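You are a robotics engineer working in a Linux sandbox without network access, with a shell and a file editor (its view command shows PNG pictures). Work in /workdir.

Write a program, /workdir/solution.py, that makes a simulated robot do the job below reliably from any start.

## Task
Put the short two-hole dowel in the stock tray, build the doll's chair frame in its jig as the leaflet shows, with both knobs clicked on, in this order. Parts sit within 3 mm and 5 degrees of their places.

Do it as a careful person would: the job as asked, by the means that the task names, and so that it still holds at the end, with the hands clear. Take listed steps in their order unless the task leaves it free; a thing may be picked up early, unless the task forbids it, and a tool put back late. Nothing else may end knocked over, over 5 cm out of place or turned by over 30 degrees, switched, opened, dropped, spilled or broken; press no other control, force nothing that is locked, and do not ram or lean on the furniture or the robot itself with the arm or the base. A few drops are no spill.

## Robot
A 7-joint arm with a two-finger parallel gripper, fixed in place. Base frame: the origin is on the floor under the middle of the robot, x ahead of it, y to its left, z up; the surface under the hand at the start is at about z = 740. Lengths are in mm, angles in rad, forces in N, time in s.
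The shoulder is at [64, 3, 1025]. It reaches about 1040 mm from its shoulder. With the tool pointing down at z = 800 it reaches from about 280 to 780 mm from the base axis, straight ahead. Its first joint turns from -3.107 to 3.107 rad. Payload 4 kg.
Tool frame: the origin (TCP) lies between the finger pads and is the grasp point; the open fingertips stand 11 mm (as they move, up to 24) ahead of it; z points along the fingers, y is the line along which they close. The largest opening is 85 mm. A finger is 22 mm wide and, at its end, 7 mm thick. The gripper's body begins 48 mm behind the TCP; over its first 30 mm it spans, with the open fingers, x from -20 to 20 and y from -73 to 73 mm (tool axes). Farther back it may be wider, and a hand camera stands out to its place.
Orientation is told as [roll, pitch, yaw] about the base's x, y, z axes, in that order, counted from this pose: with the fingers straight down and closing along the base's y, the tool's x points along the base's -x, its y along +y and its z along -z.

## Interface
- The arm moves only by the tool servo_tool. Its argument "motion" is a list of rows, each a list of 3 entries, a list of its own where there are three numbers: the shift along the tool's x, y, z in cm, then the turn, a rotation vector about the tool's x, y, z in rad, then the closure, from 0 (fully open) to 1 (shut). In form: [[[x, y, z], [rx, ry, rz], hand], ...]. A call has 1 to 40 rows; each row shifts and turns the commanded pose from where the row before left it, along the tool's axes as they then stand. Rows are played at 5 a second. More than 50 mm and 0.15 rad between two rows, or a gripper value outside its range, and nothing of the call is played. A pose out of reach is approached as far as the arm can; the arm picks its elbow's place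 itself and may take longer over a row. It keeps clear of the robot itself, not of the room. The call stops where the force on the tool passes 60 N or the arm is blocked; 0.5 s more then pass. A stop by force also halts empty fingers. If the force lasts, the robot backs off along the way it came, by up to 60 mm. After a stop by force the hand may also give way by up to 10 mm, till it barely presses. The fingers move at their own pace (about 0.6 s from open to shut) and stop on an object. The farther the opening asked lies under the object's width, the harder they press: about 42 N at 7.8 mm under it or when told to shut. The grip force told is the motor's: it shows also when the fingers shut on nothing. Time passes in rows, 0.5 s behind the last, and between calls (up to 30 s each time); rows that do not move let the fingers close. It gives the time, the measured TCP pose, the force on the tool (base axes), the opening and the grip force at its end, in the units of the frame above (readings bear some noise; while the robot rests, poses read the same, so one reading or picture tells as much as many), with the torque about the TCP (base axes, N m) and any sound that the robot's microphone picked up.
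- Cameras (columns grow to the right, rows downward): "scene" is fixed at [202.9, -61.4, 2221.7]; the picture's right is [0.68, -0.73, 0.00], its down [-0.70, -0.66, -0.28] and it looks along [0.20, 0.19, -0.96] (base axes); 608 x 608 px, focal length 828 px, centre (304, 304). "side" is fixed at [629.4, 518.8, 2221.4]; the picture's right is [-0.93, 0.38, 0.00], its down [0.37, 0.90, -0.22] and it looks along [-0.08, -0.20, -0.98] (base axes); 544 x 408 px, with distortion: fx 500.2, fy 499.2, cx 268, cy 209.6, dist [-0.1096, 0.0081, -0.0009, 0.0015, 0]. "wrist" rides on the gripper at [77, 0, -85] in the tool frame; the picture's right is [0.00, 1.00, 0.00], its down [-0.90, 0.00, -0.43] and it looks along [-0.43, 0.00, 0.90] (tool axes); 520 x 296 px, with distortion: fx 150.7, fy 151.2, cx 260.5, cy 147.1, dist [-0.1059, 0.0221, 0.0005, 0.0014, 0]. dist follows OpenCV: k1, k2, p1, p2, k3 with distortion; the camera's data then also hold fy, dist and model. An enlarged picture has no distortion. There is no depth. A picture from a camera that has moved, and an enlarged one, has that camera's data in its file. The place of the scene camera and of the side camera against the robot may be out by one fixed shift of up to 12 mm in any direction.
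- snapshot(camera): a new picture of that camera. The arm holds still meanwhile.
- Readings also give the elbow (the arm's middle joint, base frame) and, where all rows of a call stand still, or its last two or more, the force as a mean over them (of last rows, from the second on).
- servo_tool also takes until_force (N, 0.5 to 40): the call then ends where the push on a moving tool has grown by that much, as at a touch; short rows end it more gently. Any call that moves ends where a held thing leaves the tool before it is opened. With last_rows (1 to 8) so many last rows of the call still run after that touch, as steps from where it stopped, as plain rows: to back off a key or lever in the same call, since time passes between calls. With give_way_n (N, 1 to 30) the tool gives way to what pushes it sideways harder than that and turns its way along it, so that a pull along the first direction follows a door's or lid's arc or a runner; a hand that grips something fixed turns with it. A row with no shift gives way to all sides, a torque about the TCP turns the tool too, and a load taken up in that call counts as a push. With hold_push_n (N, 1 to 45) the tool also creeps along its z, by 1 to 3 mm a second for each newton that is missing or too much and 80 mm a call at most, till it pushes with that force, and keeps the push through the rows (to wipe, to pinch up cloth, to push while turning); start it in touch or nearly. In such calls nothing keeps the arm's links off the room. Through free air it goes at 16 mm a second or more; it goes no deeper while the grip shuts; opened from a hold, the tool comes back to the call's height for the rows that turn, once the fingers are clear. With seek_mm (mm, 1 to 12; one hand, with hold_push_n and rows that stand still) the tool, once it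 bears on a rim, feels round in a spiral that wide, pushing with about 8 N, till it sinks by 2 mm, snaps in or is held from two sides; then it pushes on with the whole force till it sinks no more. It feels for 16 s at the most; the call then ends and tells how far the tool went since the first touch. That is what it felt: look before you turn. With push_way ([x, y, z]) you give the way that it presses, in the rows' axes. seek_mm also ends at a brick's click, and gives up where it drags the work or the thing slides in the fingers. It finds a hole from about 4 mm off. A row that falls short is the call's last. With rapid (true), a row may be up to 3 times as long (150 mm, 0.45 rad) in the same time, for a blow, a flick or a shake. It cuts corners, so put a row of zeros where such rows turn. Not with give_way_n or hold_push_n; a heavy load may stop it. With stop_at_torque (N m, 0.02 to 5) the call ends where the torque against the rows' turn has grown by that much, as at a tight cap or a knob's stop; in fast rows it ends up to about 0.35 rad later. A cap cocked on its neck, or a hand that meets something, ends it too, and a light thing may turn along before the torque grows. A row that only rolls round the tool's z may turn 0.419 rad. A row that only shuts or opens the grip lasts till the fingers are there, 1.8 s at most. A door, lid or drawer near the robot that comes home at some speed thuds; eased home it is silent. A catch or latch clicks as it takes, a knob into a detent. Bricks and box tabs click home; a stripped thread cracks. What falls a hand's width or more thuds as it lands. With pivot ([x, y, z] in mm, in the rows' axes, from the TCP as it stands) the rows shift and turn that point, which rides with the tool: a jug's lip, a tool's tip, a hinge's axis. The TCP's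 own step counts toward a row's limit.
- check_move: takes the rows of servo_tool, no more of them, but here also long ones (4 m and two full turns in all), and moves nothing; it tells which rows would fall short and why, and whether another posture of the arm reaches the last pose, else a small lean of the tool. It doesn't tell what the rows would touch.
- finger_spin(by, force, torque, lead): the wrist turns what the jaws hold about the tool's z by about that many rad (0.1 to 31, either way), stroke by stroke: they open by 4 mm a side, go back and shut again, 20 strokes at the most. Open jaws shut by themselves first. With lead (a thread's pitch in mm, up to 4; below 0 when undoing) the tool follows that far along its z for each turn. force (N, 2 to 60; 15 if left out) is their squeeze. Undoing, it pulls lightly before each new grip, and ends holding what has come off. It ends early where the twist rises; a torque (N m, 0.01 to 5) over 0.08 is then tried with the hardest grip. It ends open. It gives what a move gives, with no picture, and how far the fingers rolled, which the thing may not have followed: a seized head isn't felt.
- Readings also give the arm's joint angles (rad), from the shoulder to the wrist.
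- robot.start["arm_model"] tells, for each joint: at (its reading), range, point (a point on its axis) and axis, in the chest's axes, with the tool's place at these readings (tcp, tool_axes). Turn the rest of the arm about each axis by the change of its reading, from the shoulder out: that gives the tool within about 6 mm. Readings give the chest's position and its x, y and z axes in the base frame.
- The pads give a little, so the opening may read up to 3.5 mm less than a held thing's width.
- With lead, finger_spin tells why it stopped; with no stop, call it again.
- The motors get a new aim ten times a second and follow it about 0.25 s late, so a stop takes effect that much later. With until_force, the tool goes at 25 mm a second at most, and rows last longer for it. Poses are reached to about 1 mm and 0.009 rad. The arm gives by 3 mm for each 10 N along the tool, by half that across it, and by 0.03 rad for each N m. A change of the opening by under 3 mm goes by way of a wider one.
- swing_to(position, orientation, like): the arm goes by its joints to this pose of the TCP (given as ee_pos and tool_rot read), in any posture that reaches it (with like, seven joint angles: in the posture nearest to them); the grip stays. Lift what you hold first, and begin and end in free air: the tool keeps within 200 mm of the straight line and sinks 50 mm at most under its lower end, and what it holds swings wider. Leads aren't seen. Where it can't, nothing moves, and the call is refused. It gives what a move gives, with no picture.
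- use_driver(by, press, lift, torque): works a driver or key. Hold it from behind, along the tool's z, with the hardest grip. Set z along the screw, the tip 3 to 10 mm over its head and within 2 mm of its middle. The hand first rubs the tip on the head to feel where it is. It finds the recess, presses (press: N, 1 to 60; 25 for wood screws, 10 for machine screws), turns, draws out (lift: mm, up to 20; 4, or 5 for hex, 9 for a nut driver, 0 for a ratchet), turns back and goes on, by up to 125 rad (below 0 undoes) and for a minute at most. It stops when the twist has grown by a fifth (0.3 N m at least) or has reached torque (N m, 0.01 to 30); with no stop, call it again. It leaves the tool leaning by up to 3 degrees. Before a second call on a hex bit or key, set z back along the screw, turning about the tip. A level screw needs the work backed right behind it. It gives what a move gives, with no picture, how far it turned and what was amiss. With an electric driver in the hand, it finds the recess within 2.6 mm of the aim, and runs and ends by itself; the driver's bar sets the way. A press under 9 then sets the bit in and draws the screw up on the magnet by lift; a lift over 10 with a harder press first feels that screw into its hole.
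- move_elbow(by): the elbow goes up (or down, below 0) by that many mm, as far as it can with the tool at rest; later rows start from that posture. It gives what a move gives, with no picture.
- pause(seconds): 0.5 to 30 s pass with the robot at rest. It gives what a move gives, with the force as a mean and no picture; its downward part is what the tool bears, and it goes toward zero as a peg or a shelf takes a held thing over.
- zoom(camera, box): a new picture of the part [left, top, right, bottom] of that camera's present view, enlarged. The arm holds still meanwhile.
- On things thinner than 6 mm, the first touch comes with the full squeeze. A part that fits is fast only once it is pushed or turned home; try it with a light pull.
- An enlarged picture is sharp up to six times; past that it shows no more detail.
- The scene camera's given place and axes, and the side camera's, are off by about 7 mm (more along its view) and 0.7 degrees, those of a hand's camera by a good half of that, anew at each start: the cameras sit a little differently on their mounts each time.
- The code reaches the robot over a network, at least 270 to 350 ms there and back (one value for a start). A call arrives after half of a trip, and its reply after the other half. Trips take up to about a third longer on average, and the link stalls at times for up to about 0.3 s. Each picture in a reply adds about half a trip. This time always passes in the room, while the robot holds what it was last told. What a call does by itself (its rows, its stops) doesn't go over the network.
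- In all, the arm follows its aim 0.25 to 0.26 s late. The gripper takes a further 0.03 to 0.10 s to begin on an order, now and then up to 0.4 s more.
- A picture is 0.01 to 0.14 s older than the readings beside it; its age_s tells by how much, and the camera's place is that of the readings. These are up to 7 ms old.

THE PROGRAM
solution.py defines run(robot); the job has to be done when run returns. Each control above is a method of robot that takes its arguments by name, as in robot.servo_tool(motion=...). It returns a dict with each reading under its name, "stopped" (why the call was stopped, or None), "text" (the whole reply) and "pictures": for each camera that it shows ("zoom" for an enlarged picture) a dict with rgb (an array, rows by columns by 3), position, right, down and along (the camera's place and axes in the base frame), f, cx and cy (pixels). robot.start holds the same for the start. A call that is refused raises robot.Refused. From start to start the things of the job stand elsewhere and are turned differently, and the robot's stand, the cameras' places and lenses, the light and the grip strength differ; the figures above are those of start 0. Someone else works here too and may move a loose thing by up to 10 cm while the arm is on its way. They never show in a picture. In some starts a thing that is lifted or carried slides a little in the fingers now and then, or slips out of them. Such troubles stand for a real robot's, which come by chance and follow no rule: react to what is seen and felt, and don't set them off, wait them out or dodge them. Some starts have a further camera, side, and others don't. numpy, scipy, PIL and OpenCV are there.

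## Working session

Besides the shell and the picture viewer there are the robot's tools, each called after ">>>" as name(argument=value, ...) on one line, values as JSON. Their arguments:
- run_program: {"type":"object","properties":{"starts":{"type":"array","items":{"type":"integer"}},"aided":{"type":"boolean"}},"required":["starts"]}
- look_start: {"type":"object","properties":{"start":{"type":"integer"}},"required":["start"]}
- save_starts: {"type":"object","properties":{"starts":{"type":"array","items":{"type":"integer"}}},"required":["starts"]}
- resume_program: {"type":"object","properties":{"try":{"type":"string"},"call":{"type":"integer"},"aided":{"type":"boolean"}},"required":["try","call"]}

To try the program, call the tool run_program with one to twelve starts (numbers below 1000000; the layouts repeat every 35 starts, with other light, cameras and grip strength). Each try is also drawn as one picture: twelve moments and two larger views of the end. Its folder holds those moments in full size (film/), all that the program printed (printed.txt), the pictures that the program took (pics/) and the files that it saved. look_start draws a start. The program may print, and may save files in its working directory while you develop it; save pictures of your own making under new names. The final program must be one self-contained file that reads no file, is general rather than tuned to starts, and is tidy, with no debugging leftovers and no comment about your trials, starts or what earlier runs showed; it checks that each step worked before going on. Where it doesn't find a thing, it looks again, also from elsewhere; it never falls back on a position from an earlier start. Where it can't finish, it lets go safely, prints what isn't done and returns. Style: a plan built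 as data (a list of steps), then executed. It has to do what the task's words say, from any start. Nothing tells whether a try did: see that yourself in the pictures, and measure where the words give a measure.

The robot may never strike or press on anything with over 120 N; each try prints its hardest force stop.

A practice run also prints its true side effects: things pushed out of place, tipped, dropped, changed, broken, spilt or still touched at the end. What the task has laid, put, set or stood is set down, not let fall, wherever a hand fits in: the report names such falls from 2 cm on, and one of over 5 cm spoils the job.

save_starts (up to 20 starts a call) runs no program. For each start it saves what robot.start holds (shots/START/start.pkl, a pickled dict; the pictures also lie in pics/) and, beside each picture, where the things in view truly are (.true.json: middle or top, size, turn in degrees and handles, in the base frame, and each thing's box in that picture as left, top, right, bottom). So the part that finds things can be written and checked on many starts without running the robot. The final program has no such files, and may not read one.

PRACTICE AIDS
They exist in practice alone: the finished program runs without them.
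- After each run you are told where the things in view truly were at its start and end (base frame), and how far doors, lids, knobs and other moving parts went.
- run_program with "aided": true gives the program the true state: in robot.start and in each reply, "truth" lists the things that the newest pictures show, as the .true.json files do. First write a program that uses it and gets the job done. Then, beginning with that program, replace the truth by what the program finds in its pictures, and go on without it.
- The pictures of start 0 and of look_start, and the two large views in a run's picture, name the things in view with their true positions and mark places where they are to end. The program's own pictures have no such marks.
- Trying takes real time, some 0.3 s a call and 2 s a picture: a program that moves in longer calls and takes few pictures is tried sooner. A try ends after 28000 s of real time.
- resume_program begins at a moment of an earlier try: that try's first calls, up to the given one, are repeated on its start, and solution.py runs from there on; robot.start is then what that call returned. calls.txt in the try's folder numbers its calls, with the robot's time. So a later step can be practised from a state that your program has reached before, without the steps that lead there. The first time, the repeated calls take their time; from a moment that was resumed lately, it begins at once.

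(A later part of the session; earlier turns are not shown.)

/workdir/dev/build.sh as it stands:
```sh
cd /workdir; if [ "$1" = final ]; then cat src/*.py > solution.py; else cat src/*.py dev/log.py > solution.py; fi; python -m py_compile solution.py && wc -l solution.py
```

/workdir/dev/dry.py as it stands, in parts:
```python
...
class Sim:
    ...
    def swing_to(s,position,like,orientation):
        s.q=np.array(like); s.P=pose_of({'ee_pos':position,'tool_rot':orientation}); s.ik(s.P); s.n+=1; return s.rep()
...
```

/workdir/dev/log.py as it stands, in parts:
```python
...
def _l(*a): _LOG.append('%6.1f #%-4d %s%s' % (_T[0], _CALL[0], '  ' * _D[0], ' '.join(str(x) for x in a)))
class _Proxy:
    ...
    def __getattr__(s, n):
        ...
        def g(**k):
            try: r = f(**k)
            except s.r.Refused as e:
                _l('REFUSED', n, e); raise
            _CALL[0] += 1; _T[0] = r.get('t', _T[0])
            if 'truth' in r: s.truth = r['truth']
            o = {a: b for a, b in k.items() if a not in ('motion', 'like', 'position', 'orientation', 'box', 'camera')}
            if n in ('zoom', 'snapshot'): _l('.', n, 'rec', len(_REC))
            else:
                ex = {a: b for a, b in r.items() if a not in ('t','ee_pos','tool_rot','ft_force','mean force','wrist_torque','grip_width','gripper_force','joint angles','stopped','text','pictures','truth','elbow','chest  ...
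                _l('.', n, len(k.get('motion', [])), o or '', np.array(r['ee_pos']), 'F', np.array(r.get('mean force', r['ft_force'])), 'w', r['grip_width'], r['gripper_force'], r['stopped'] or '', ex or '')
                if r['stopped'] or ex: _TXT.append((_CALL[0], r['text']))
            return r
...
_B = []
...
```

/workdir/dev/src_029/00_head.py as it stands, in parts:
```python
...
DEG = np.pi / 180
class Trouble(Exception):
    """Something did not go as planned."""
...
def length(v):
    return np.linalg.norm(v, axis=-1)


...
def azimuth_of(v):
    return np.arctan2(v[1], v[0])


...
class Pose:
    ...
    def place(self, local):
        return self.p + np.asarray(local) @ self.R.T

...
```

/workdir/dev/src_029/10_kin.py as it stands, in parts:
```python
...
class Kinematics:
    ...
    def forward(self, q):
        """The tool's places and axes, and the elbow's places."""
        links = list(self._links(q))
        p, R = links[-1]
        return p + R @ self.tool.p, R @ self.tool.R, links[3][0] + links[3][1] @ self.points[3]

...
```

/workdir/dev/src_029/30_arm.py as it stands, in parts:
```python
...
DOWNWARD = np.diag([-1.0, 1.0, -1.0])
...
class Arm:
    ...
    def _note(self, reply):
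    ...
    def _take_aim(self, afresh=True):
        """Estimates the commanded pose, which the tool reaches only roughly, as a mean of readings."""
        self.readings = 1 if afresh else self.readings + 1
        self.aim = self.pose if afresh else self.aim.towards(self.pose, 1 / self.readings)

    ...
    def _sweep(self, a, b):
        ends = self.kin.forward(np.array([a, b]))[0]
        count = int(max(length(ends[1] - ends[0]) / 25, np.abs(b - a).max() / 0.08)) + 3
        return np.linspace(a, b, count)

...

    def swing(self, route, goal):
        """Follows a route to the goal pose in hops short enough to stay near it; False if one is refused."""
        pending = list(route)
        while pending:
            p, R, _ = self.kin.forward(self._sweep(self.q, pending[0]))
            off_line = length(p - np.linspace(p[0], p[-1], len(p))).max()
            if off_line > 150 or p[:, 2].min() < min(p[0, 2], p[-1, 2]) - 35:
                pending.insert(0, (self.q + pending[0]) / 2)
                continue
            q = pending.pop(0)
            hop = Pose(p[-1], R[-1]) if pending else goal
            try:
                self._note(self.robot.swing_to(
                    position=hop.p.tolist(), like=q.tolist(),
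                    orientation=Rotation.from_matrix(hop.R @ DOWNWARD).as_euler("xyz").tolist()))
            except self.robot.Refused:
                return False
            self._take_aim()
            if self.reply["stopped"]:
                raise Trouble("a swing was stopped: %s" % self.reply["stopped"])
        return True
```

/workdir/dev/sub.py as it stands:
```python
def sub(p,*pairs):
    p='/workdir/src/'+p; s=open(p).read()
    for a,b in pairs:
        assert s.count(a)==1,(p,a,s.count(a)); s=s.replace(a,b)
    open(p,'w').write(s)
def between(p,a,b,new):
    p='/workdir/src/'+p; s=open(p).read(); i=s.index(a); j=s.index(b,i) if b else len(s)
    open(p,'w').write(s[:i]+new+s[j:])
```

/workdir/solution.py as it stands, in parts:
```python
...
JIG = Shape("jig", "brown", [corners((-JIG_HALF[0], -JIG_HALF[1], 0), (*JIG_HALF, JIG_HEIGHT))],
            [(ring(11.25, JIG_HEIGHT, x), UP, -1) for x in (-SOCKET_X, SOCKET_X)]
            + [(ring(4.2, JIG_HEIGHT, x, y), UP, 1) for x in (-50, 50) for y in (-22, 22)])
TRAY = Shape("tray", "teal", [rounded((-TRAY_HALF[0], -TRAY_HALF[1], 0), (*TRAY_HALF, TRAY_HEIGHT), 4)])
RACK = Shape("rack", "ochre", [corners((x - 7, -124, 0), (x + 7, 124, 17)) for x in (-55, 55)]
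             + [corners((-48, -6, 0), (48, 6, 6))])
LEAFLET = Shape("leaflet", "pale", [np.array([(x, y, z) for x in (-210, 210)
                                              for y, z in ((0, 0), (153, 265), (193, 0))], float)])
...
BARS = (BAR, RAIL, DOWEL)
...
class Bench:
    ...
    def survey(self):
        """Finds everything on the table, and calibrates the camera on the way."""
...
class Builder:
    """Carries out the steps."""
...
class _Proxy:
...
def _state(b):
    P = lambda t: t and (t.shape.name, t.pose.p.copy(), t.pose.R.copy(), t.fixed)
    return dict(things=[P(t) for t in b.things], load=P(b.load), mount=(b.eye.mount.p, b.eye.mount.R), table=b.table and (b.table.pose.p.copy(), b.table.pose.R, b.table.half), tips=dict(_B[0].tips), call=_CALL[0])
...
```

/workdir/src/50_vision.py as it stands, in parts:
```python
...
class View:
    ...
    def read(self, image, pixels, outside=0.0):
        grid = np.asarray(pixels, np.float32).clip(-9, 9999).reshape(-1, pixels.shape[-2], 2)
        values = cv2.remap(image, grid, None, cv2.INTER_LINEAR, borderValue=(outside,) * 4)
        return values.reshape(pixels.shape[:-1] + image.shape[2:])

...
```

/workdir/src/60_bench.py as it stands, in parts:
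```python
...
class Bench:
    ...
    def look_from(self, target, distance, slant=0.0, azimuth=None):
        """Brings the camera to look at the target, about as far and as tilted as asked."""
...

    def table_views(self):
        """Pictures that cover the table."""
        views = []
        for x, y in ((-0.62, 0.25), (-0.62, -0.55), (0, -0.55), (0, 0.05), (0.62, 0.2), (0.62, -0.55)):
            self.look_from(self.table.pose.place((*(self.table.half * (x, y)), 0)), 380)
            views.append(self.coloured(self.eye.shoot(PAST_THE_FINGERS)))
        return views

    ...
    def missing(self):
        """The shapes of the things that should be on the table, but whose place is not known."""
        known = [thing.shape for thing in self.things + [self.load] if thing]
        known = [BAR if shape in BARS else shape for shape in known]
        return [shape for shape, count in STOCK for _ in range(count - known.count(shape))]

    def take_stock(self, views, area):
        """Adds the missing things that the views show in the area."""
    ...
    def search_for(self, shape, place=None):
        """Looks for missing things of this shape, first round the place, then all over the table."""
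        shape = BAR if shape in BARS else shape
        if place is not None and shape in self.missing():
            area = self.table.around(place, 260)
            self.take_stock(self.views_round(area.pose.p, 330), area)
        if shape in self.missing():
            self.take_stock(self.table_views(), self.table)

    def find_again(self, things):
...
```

```bash
cd /workdir && sed -n 935,1040p runs/029_start216/log.txt | cut -c1-200; echo; grep -n -B3 -A2 REFUSED runs/029_start210/log.txt | cut -c1-160 | head -70
```

```text
 977.6 #387            . servo_tool 4  [686.4 356.9 814.5] F [ 0.3 -0.4 -0.3] w 32.2 0.0  
 981.6 #388            . servo_tool 12 {'until_force': 5} [687.8 353.2 771.9] F [-0.8  0.  -0.1] w 32.2 0.0  
 983.7 #389            . servo_tool 6 {'until_force': 4} [687.9 353.2 766.1] F [ 0.3 -0.2  1.1] w 32.2 0.0  
 983.7 #389            > measure  <rail [692.6 347.9 752.2]>
 983.7 #390              . zoom rec 100
 983.7 #390            < measure Fit([692.8 348.1 752.3] ax[-69.2  72.2  -0. ] sup 1.00 n173) 
 985.7 #391            . servo_tool 2  [687.9 353.7 766.5] F [0.3 0.5 1.3] w 25.5 30.9  
 985.7 #391          < take_hold Hold(lean 120 roll -34 p[ 0.   0.  17.5] tilt 30 yroll -1 cost 4.2 q[ 0.7  1.2  0.   0.6  0.5  1.3 -1.7]) 
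 988.3 #392          . servo_tool 9  [685.3 352.3 845.5] F [ 0.3  0.1 -0.7] w 25.5 31.0  
 988.3 #392      > fit_in  thread the upper rail on by its inner holes
 988.3 #392        > carry_to  [4] 67.0
 988.3 #392          > travel  [Hold(lean -60 roll -34 p[-0.6  0.  16.1] tilt 44 yroll -34 cost 2.1 q[ 1.8  0.6  1.   1.8  0.3  0.6 -2.2]), Hold(lean -60 roll -34 p[-0.6  0.  16.1] tilt 44 yroll -34 c
 991.2 #393            . swing_to 0  [ 695.6  362.6 1132.1] F [-0.5 -0.2  0.5] w 25.5 31.2  
 997.0 #394            . swing_to 0  [ 510.1  692.3 1179. ] F [-0.3 -0.3 -0.7] w 25.5 31.6  
 997.0 #394            REFUSED swing_to it found no way there; nothing moved
 997.0 #394            REFUSED swing_to it found no way there; nothing moved
 997.0 #394          ! travel there is no clear way to go
 997.0 #394        ! carry_to there is no clear way to go
 997.0 #394      ! fit_in there is no clear way to go
 997.0 #394    ! attempt there is no clear way to go
 997.0 #394    > attempt  thread the upper rail on by its inner holes
 997.0 #394      > recover  thread the upper rail on by its inner holes
 999.3 #395        . servo_tool 3  [ 510.2  692.3 1179. ] F [-0.1  0.3 -0.4] w 25.5 31.0  
 999.3 #395      > fit_in  thread the upper rail on by its inner holes
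 999.3 #395        > carry_to  [4] 67.0
 999.3 #395          > travel  [Hold(lean -60 roll -34 p[-0.6  0.  16.1] tilt 44 yroll -34 cost 2.1 q[ 1.8  0.6  1.   1.8  0.3  0.6 -2.2]), Hold(lean -60 roll -34 p[-0.6  0.  16.1] tilt 44 yroll -34 c
 999.3 #395            REFUSED swing_to it found no way there; nothing moved
 999.3 #395            REFUSED swing_to it found no way there; nothing moved
 999.3 #395          ! travel there is no clear way to go
 999.3 #395        ! carry_to there is no clear way to go
 999.3 #395      ! fit_in there is no clear way to go
 999.3 #395    ! attempt there is no clear way to go
 999.3 #395    > attempt  thread the upper rail on by its inner holes
 999.3 #395      > recover  thread the upper rail on by its inner holes
1001.9 #396        . servo_tool 3  [ 510.2  692.3 1179.1] F [-0.2  0.  -0.4] w 25.5 31.6  
1001.9 #396        > set_aside 
1001.9 #396          > carry_to  [2160] 80.0 [2160]
1001.9 #396            > travel  [166]
1011.8 #397              . swing_to 0  [211.  586.4 846.1] F [ 0.2 -0.2 -0.3] w 25.5 31.7  
1011.8 #397            < travel Hold(lean -60 roll -34 p[-0.6  0.  16.1] tilt 30 yroll -6 cost 5.4 q[ 1.1  1.   0.   0.9 -0.5  1.4  1.9]) 
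1013.3 #398            . servo_tool 3  [210.5 586.5 845.8] F [-0.1  0.1 -0.4] w 25.5 31.1  
1013.3 #398          < carry_to Pose([203.1 587.  752.2] ax[ 96.2 -27.2   0. ]) 
1017.9 #399          . servo_tool 19 {'until_force': 4} [208.9 585.8 771.2] F [ 0.7 -0.3  0.3] w 25.5 31.2  
1020.1 #400          . servo_tool 22 {'until_force': 3} [210.6 586.1 767.8] F [ 0.2 -1.  -0.4] w 25.5 31.5 stopped in row 7: the force on the tool changed by as much as was asked; the commanded pose n
1020.1 #400          > leave_on_table 
1020.1 #400            > let_go  80.0
1021.5 #401              . servo_tool 2  [209.6 586.  768. ] F [0.2 0.1 0.1] w 32.4 0.0  
1024.0 #402              . servo_tool 8  [209.2 588.8 847.9] F [-0.2  0.1  0.1] w 32.4 0.0  
1024.0 #402            > find_again  [<rail [203.  586.6 753.6]>]
1024.0 #402              > search_for  rail [203.  586.6 753.6]
1024.0 #402                > travel  [385]
1026.9 #403                  . swing_to 0  [242.3 567.7 987.3] F [ 1.   0.2 -0.9] w 32.4 0.1  
1026.9 #403                < travel  
1028.3 #404                . servo_tool 3  [242.1 567.7 986.9] F [ 0.1  0.  -0.1] w 32.4 0.0  
1028.3 #405                . zoom rec 101
1028.3 #405                > travel  [385]
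1032.0 #406                  . swing_to 0  [344.3 508.4 931.8] F [-0.6  0.1  0.5] w 32.4 0.0  
1032.0 #406                < travel  
1033.4 #407                . servo_tool 3  [344.1 508.6 932.2] F [-0.1 -0.   0.1] w 32.4 0.1  
1033.4 #408                . zoom rec 102
1033.4 #408                > travel  [385]
1040.9 #409                  . swing_to 0  [200.1 485.4 894.4] F [-0.5 -0.3  0.4] w 32.4 0.0  
1040.9 #409                  REFUSED swing_to it found no way there; nothing moved
1048.2 #410                  . swing_to 0  [ 195.8  471.8 1203. ] F [ 0.1  0.  -0.6] w 32.4 0.1  
1052.7 #411                  . swing_to 0  [  -5.3  572.2 1382.8] F [0.  1.1 0.7] w 32.4 0.1  
1052.7 #411                  REFUSED swing_to it found no way there; nothing moved
1061.2 #412                  . swing_to 0  [  91.1  470.4 1115.5] F [ 0.7 -0.6 -0.1] w 32.4 0.2  
1061.2 #412                  REFUSED swing_to it found no way there; nothing moved
1061.2 #412                  REFUSED swing_to it found no way there; nothing moved
1061.2 #412                  REFUSED swing_to it found no way there; nothing moved
1066.7 #413                  . swing_to 0  [112.8 530.6 966.4] F [ 0.6 -0.1 -0.5] w 32.4 0.2  
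1066.7 #413                < travel  cpu 6
1068.1 #414                . servo_tool 3  [112.7 530.4 966.8] F [ 0.   0.1 -0.1] w 32.4 0.1  
1068.1 #415                . zoom rec 103
1068.1 #415                > take_stock  [, , ] 
1068.1 #415              < search_for  cpu 8
1068.1 #415            < find_again  cpu 8
1068.1 #415          < leave_on_table  cpu 8
1068.1 #415        < set_aside  cpu 9
1068.1 #415        > look_for_lost  thread the upper rail on by its inner holes [692.6 347.9 752.2]
1068.1 #415          > search_for  rail [692.6 347.9 752.2]
1068.1 #415      < recover  cpu 9
1068.1 #415      > fetch  thread the upper rail on by its inner holes
1068.1 #415        > search_for  rail or dowel
1068.1 #415        > picks  <rail [202.6 586.9 752.2]> fit [4] 67.0
1068.1 #415        < picks [224] 
1068.1 #415        > pick_up  [224] True
1068.1 #415          > take_hold  [224] True
1073.0 #416            . servo_tool 2  [112.7 530.4 966.7] F [-0.1 -0.1 -0.1] w 32.4 0.1  
1073.0 #416            > travel  [224]
1075.4 #417              . swing_to 0  [202.4 584.2 849. ] F [ 0.   0.5 -0.5] w 32.4 0.0  
1075.4 #417            < travel Hold(lean 90 roll 16 p[ 0.   0.  17.5] tilt 10 yroll -10 cost 2.4 q[ 1.3  0.8  0.   1.4  0.   0.8 -1.6]) 
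1076.9 #418            . servo_tool 3  [201.4 584.1 849.1] F [ 0.   0.2 -0.1] w 32.4 0.0  
1076.9 #418            > confirm  <rail [202.6 586.9 752.2]>
1076.9 #418              > gone_from_view 
1076.9 #419                . zoom rec 104
1076.9 #419              < gone_from_view [] 
1076.9 #419              > measure  <rail [202.6 586.9 752.2]> 0
1076.9 #420                . zoom rec 105
1076.9 #420              < measure Fit([202.3 587.1 752.3] ax[-96.2  27.2   0. ] sup 1.00 n246) 
1079.7 #421            . servo_tool 4  [200.3 583.7 814.2] F [-0.1  0.1 -0.3] w 32.4 0.0  
1082.5 #422            . servo_tool 10 {'until_force': 5} [200.7 583.1 776.2] F [-0.2  0.8  0. ] w 32.4 0.1  
1084.4 #423            . servo_tool 5 {'until_force': 4} [200.9 584.9 769.7] F [-0.3 -0.5  0.1] w 32.4 0.1  
1084.4 #423            > measure  <rail [202.3 587.1 752.3]>
1084.4 #424              . zoom rec 106
1084.4 #424            < measure Fit([202.1 586.8 752.4] ax[-96.2  27.3  -0. ] sup 1.00 n198) 

173- 197.1 #75       > fit_in  stand the first rod in the jig
174- 197.1 #75         > carry_to  [36] 146.0
175- 197.1 #75           > travel  [32]
176: 197.1 #75             REFUSED swing_to it found no way there; nothing moved
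177: 197.1 #75             REFUSED swing_to it found no way there; nothing moved
178: 197.1 #75             REFUSED swing_to it found no way there; nothing moved
179: 197.1 #75             REFUSED swing_to it found no way there; nothing moved
180- 202.1 #76             . swing_to 0  [ 829.8  145.3 1168.4] F [ 1.  -0.3 -0.7] w 11.9 36.6  
181: 202.1 #76             REFUSED swing_to it found no way there; nothing moved
182: 202.1 #76             REFUSED swing_to it found no way there; nothing moved
183: 202.1 #76             REFUSED swing_to it found no way there; nothing moved
184: 202.1 #76             REFUSED swing_to it found no way there; nothing moved
185: 202.1 #76             REFUSED swing_to it found no way there; nothing moved
186: 202.1 #76             REFUSED swing_to it found no way there; nothing moved
187: 202.1 #76             REFUSED swing_to it found no way there; nothing moved
188: 202.1 #76             REFUSED swing_to it found no way there; nothing moved
189: 202.1 #76             REFUSED swing_to it found no way there; nothing moved
190: 202.1 #76             REFUSED swing_to it found no way there; nothing moved
191: 202.1 #76             REFUSED swing_to it found no way there; nothing moved
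192: 202.1 #76             REFUSED swing_to it found no way there; nothing moved
193: 202.1 #76             REFUSED swing_to it found no way there; nothing moved
194: 202.1 #76             REFUSED swing_to it found no way there; nothing moved
195- 221.5 #77             . swing_to 0  [ 842.1  216.  1008.2] F [ 0.  -0.8  0.6] w 11.9 37.2  
196- 225.7 #78             . swing_to 0  [ 574.7  256.6 1005.7] F [0.  0.5 0.3] w 11.9 37.2  
```

```bash
cd /workdir && cat > /tmp/e2.py <<'EOF'
exec(open('/workdir/dev/sub.py').read())
between('30_arm.py','    def swing(self',None,'''    def swing(self, route, goal):
        """Follows a route to the goal pose in hops short enough to stay near it; tells whether it got there."""
        pending, refusals = list(route), 0
        while pending and refusals < 4:
            p, R, _ = self.kin.forward(self._sweep(self.q, pending[0]))
            off_line = length(p - np.linspace(p[0], p[-1], len(p))).max()
            if off_line <= 150 and p[:, 2].min() >= min(p[0, 2], p[-1, 2]) - 35:
                if self._hop(Pose(p[-1], R[-1]) if pending[1:] else goal, pending[0]):
                    pending.pop(0)
                    continue
                refusals += 1
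            pending.insert(0, (self.q + pending[0]) / 2)
        return not pending

    def _hop(self, pose, q):
        """Swings to the pose in about this posture; False if that is refused."""
        orientation = Rotation.from_matrix(pose.R @ DOWNWARD).as_euler("xyz")
        try:
            self._note(self.robot.swing_to(position=pose.p.tolist(), orientation=orientation.tolist(), like=q.tolist()))
        except self.robot.Refused:
            return False
        self._take_aim()
        if self.reply["stopped"]:
            raise Trouble("a swing was stopped: %s" % self.reply["stopped"])
        return True
''')
sub('60_bench.py',('''    def table_views(self):
        """Pictures that cover the table."""
        views = []
        for x, y in ((-0.62, 0.25), (-0.62, -0.55), (0, -0.55), (0, 0.05), (0.62, 0.2), (0.62, -0.55)):
            self.look_from(self.table.pose.place((*(self.table.half * (x, y)), 0)), 380)
''','''    def table_views(self, side=0):
        """Pictures that cover the table: from above or, with side 1 or -1, aslant from its left or right."""
        azimuth = azimuth_of(side * self.table.pose.R[:, 0]) if side else None
        views = []
        for x, y in ((-0.62, 0.25), (-0.62, -0.55), (0, -0.55), (0, 0.05), (0.62, 0.2), (0.62, -0.55)):
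            target = self.table.pose.place((*(self.table.half * (x, y)), 0))
            self.look_from(target, 340 if side else 380, abs(side) * 25 * DEG, azimuth)
'''),
('''        """Looks for missing things of this shape, first round the place, then all over the table."""''',
'''        """Looks for missing things of this shape: round the place, then all over the table from three sides."""'''),
('''        if shape in self.missing():
            self.take_stock(self.table_views(), self.table)
''','''        for side in (0, 1, -1):
            if shape in self.missing():
                self.take_stock(self.table_views(side), self.table)
'''))
s=open('/workdir/dev/log.py').read()
s=s.replace("_l('REFUSED', n, e); raise","_l('REFUSED', n, e, 'from', _B[0].arm.q.round(2).tolist(), 'to', np.round(k.get('like', 0), 2).tolist(), np.array(k.get('position', 0))); raise")
open('/workdir/dev/log.py','w').write(s)
EOF
sleep 5; python /tmp/e2.py && awk 'length>120{print FILENAME": "FNR}' src/*.py; cat /tmp/ghost.txt; cat dev/common.py | head -20; cat dev/resume.py; cat dev/expE.py
```

```text
import pickle,sys,json,glob,time,os
from PIL import Image
os.chdir('/workdir')
for _f in sorted(glob.glob('/workdir/src/*.py')): exec(compile(open(_f).read(),_f,'exec'))
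np.set_printoptions(precision=2,suppress=True,linewidth=170)
def truth(i):
    i%=35
    s=pickle.load(open(f'shots/{i}/start.pkl','rb'));T={}
    for c in s['pictures']:
        for t in json.load(open(f'shots/{i}/pics/000_{c}.true.json'))['things']:
            T[(t['name'],tuple(t.get('centre',t.get('top'))))]=t
    return s,list(T.values())
def pose_of(r): return Pose(np.array(r['ee_pos']),Rotation.from_euler('xyz',r['tool_rot']).as_matrix()@DOWNWARD)
def cam_of(c): return Pose(np.array(c['position']),np.column_stack([c['right'],c['down'],c['along']]))
def draw(view,things,s=2,col=(255,0,0),im=None):
    if im is None:
        im=cv2.resize(view.rgb,None,fx=s,fy=s,interpolation=cv2.INTER_CUBIC)
        cs,_=cv2.findContours(cv2.resize(view.hidden,None,fx=s,fy=s),cv2.RETR_LIST,cv2.CHAIN_APPROX_SIMPLE); cv2.drawContours(im,cs,-1,(0,120,255),1)
    for t in things:
        P,n,pol=outline(view,t.shape,t.pose)

def resumed(robot, run, call, closure=None):
    """A Builder in the state that the run had at its last picture up to the call."""
    st, R, _ = _pk.load(open('/workdir/runs/%s/rec.pkl' % run, 'rb'))
    S = [r[2] for r in R if r[2]['call'] <= call][-1]
    now = robot.start; robot = _Proxy(robot); robot.start = st
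    B = Builder(robot); b = B.bench
    SH = {s.name: s for s in list(globals().values()) if isinstance(s, Shape)}
    mk = lambda t: t and Thing(SH[t[0]], Pose(t[1], t[2]), t[3])
    b.eye.mount = Pose(*S['mount']); b.things = [mk(t) for t in S['things']]; b.load = mk(S['load']); B.tips = S['tips']; b.headroom = 795
    b.table = Table(Pose(*S['table'][:2]), S['table'][2]); b.jig = [t for t in b.things if t.shape is JIG][0]
    b.arm._note(now); b.arm._take_aim()
    b.arm.closure = closure if closure is not None else 1 - ((2 * b.load.shape.radius - SQUEEZE) if b.load else b.arm.opening) / 85
    return B
def run(robot):
    try: main(robot)
    except Exception: print(_tb.format_exc()[-900:])
    finally:
        open('log.txt', 'w').write('\n'.join(_LOG) + '\n')
        open('texts.txt', 'w').write('\n'.join('#%d %s' % t for t in _TXT) + '\n')
        _pk.dump((_B[0].arm.robot.start, _REC, _state(_B[0].bench)), open('rec.pkl', 'wb'))
def main(robot):
    B = resumed(robot, '022_start29', 380)
    step = PLAN[-2]; B.engaged = True; B.taken_from = B.arm.pose.p
    B.carry_out(step)
```

```bash
cd /workdir && cat > /tmp/expF.py <<'EOF'

def run(robot):
    try:
        B = Builder(_Proxy(robot)); b = B.bench
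        b.survey()
        first = list(b.things)
        print('missing', [s.name for s in b.missing()])
        for side in (1, -1):
            b.things = [t for t in first if t.shape in (JIG, LEAFLET, RACK, TRAY)]
            b.take_stock(b.table_views(side), b.table)
            d = [(t.shape.name, round(float(min(length(t.pose.p - o.pose.p) for o in first)), 1)) for t in b.things]
            print(side, 'missing', [s.name for s in b.missing()], [t.shape.name for t in b.things if t.shape in BARS], [x for x in d if x[1] > 2])
    except Exception: print(_tb.format_exc()[-900:])
    finally:
        open('log.txt', 'w').write('\n'.join(_LOG) + '\n')
        _pk.dump((robot.start, _REC, _state(_B[0].bench)), open('rec.pkl', 'wb'))
EOF
sh dev/build.sh && cat /tmp/expF.py >> solution.py; sleep 400; cat /tmp/ghost.txt
```

```text
2076 solution.py
029_start210 83s missing [] ['rail', 'dowel', 'rail'] ghosts []
029_start211 93s missing [] ['dowel', 'rail', 'rail'] ghosts []
029_start212 86s missing [] ['dowel', 'rail', 'rail'] ghosts []
029_start213 80s missing [] ['rail', 'rail', 'dowel'] ghosts []
029_start214 89s missing [] ['rail', 'dowel', 'rail'] ghosts []
```

>>> run_program(starts=[9,20], aided=true)

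```text
start 9: the program ran to its end; ended at 210 s after 72 calls; force stops 0; side effects: none; picture: runs/030_start9/film.png
truly, at the start (base frame, mm): short two-hole dowel middle [554.0, -8.0, 753.0], turned -47.0 degrees; stock tray inside top [350.0, 320.0, 745.0], turned 129.0 degrees; knobbed rod middle [700.0, 131.0, 758.0], turned 45.0 degrees; four-hole rail middle [662.0, 96.0, 765.0], turned -45.0 degrees; frame bead middle [204.0, 452.0, 751.0], turned -52.0 degrees; frame bead middle [437.0, 629.0, 751.0], turned 126.0 degrees; corded sleeve middle [592.0, 394.0, 774.0], turned -120.0 degrees; knobbed rod middle [736.0, 167.0, 758.0], turned 45.0 degrees; four-hole rail middle [770.0, 205.0, 765.0], turned -45.0 degrees; frame bead middle [196.0, 635.0, 751.0], turned -146.0 degrees; frame bead middle [514.0, 605.0, 751.0], turned -167.0 degrees; corded sleeve middle [534.0, 469.0, 774.0], turned 153.0 degrees; end knob middle [259.0, 538.0, 752.0], turned -43.0 degrees; end knob middle [553.0, 571.0, 752.0], turned -44.0 degrees; stock tray middle [350.0, 320.0, 755.0], turned 129.0 degrees
truly, at the end (base frame, mm): short two-hole dowel middle [554.0, -8.0, 753.0], turned -47.0 degrees; stock tray inside top [350.0, 320.0, 745.0], turned 129.0 degrees; knobbed rod middle [700.0, 131.0, 758.0], turned 45.0 degrees; four-hole rail middle [662.0, 96.0, 765.0], turned -45.0 degrees; frame bead middle [204.0, 452.0, 751.0], turned -52.0 degrees; frame bead middle [437.0, 629.0, 751.0], turned 126.0 degrees; corded sleeve middle [592.0, 394.0, 774.0], turned -120.0 degrees; knobbed rod middle [736.0, 167.0, 758.0], turned 45.0 degrees; four-hole rail middle [770.0, 205.0, 765.0], turned -45.0 degrees; frame bead middle [196.0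, 635.0, 751.0], turned -146.0 degrees; frame bead middle [514.0, 605.0, 751.0], turned -167.0 degrees; corded sleeve middle [534.0, 469.0, 774.0], turned 153.0 degrees; end knob middle [259.0, 538.0, 752.0], turned -43.0 degrees; end knob middle [553.0, 571.0, 752.0], turned -44.0 degrees; long dowel rest middle [696.0, 131.0, 748.0], turned -45.0 degrees
missing []
1 missing [] ['rail', 'rail', 'dowel'] []
-1 missing [] ['rail', 'rail', 'dowel'] []

start 20: the program ran to its end; ended at 228 s after 75 calls; force stops 0; side effects: none; picture: runs/030_start20/film.png
truly, at the start (base frame, mm): short two-hole dowel middle [340.0, -215.0, 763.0], turned 86.0 degrees; stock tray inside top [349.0, 118.0, 745.0], turned 90.0 degrees; knobbed rod middle [451.0, -369.0, 758.0], turned -6.0 degrees; four-hole rail middle [423.0, -79.0, 753.0], turned -91.0 degrees; frame bead middle [594.0, 14.0, 751.0], turned 6.0 degrees; frame bead middle [558.0, 185.0, 751.0], turned 150.0 degrees; corded sleeve middle [545.0, 238.0, 774.0], turned -49.0 degrees; knobbed rod middle [502.0, -373.0, 758.0], turned -6.0 degrees; four-hole rail middle [581.0, -338.0, 762.0], turned -109.0 degrees; frame bead middle [305.0, 344.0, 751.0], turned 123.0 degrees; frame bead middle [489.0, 228.0, 751.0], turned -6.0 degrees; corded sleeve middle [547.0, 297.0, 774.0], turned -159.0 degrees; end knob middle [437.0, 121.0, 752.0], turned 171.0 degrees; end knob middle [596.0, 349.0, 752.0], turned 97.0 degrees; chair frame leaflet middle [778.0, 30.0, 873.0], turned -99.0 degrees; long dowel rest middle [448.0, -366.0, 748.0], turned -94.0 degrees
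truly, at the end (base frame, mm): short two-hole dowel middle [340.0, -215.0, 763.0], turned 86.0 degrees; stock tray inside top [349.0, 118.0, 745.0], turned 90.0 degrees; knobbed rod middle [451.0, -369.0, 758.0], turned -6.0 degrees; four-hole rail middle [423.0, -79.0, 753.0], turned -91.0 degrees; frame bead middle [594.0, 14.0, 751.0], turned 6.0 degrees; frame bead middle [558.0, 185.0, 751.0], turned 150.0 degrees; corded sleeve middle [545.0, 238.0, 774.0], turned -49.0 degrees; knobbed rod middle [502.0, -373.0, 758.0], turned -6.0 degrees; four-hole rail middle [581.0, -338.0, 762.0], turned -109.0 degrees; frame bead middle [305.0, 344.0, 751.0], turned 123.0 degrees; frame bead middle [489.0, 228.0, 751.0], turned -6.0 degrees; corded sleeve middle [547.0, 297.0, 774.0], turned -159.0 degrees; end knob middle [437.0, 121.0, 752.0], turned 171.0 degrees; end knob middle [596.0, 349.0, 752.0], turned 97.0 degrees; long dowel rest middle [448.0, -366.0, 748.0], turned -94.0 degrees
missing []
1 missing [] ['rail', 'dowel', 'rail'] []
-1 missing [] ['rail', 'dowel', 'rail'] []
```

```bash
cd /workdir && sh dev/build.sh && rm -rf dev/src_031 && cp -r src dev/src_031
```

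```text
2076 solution.py
```

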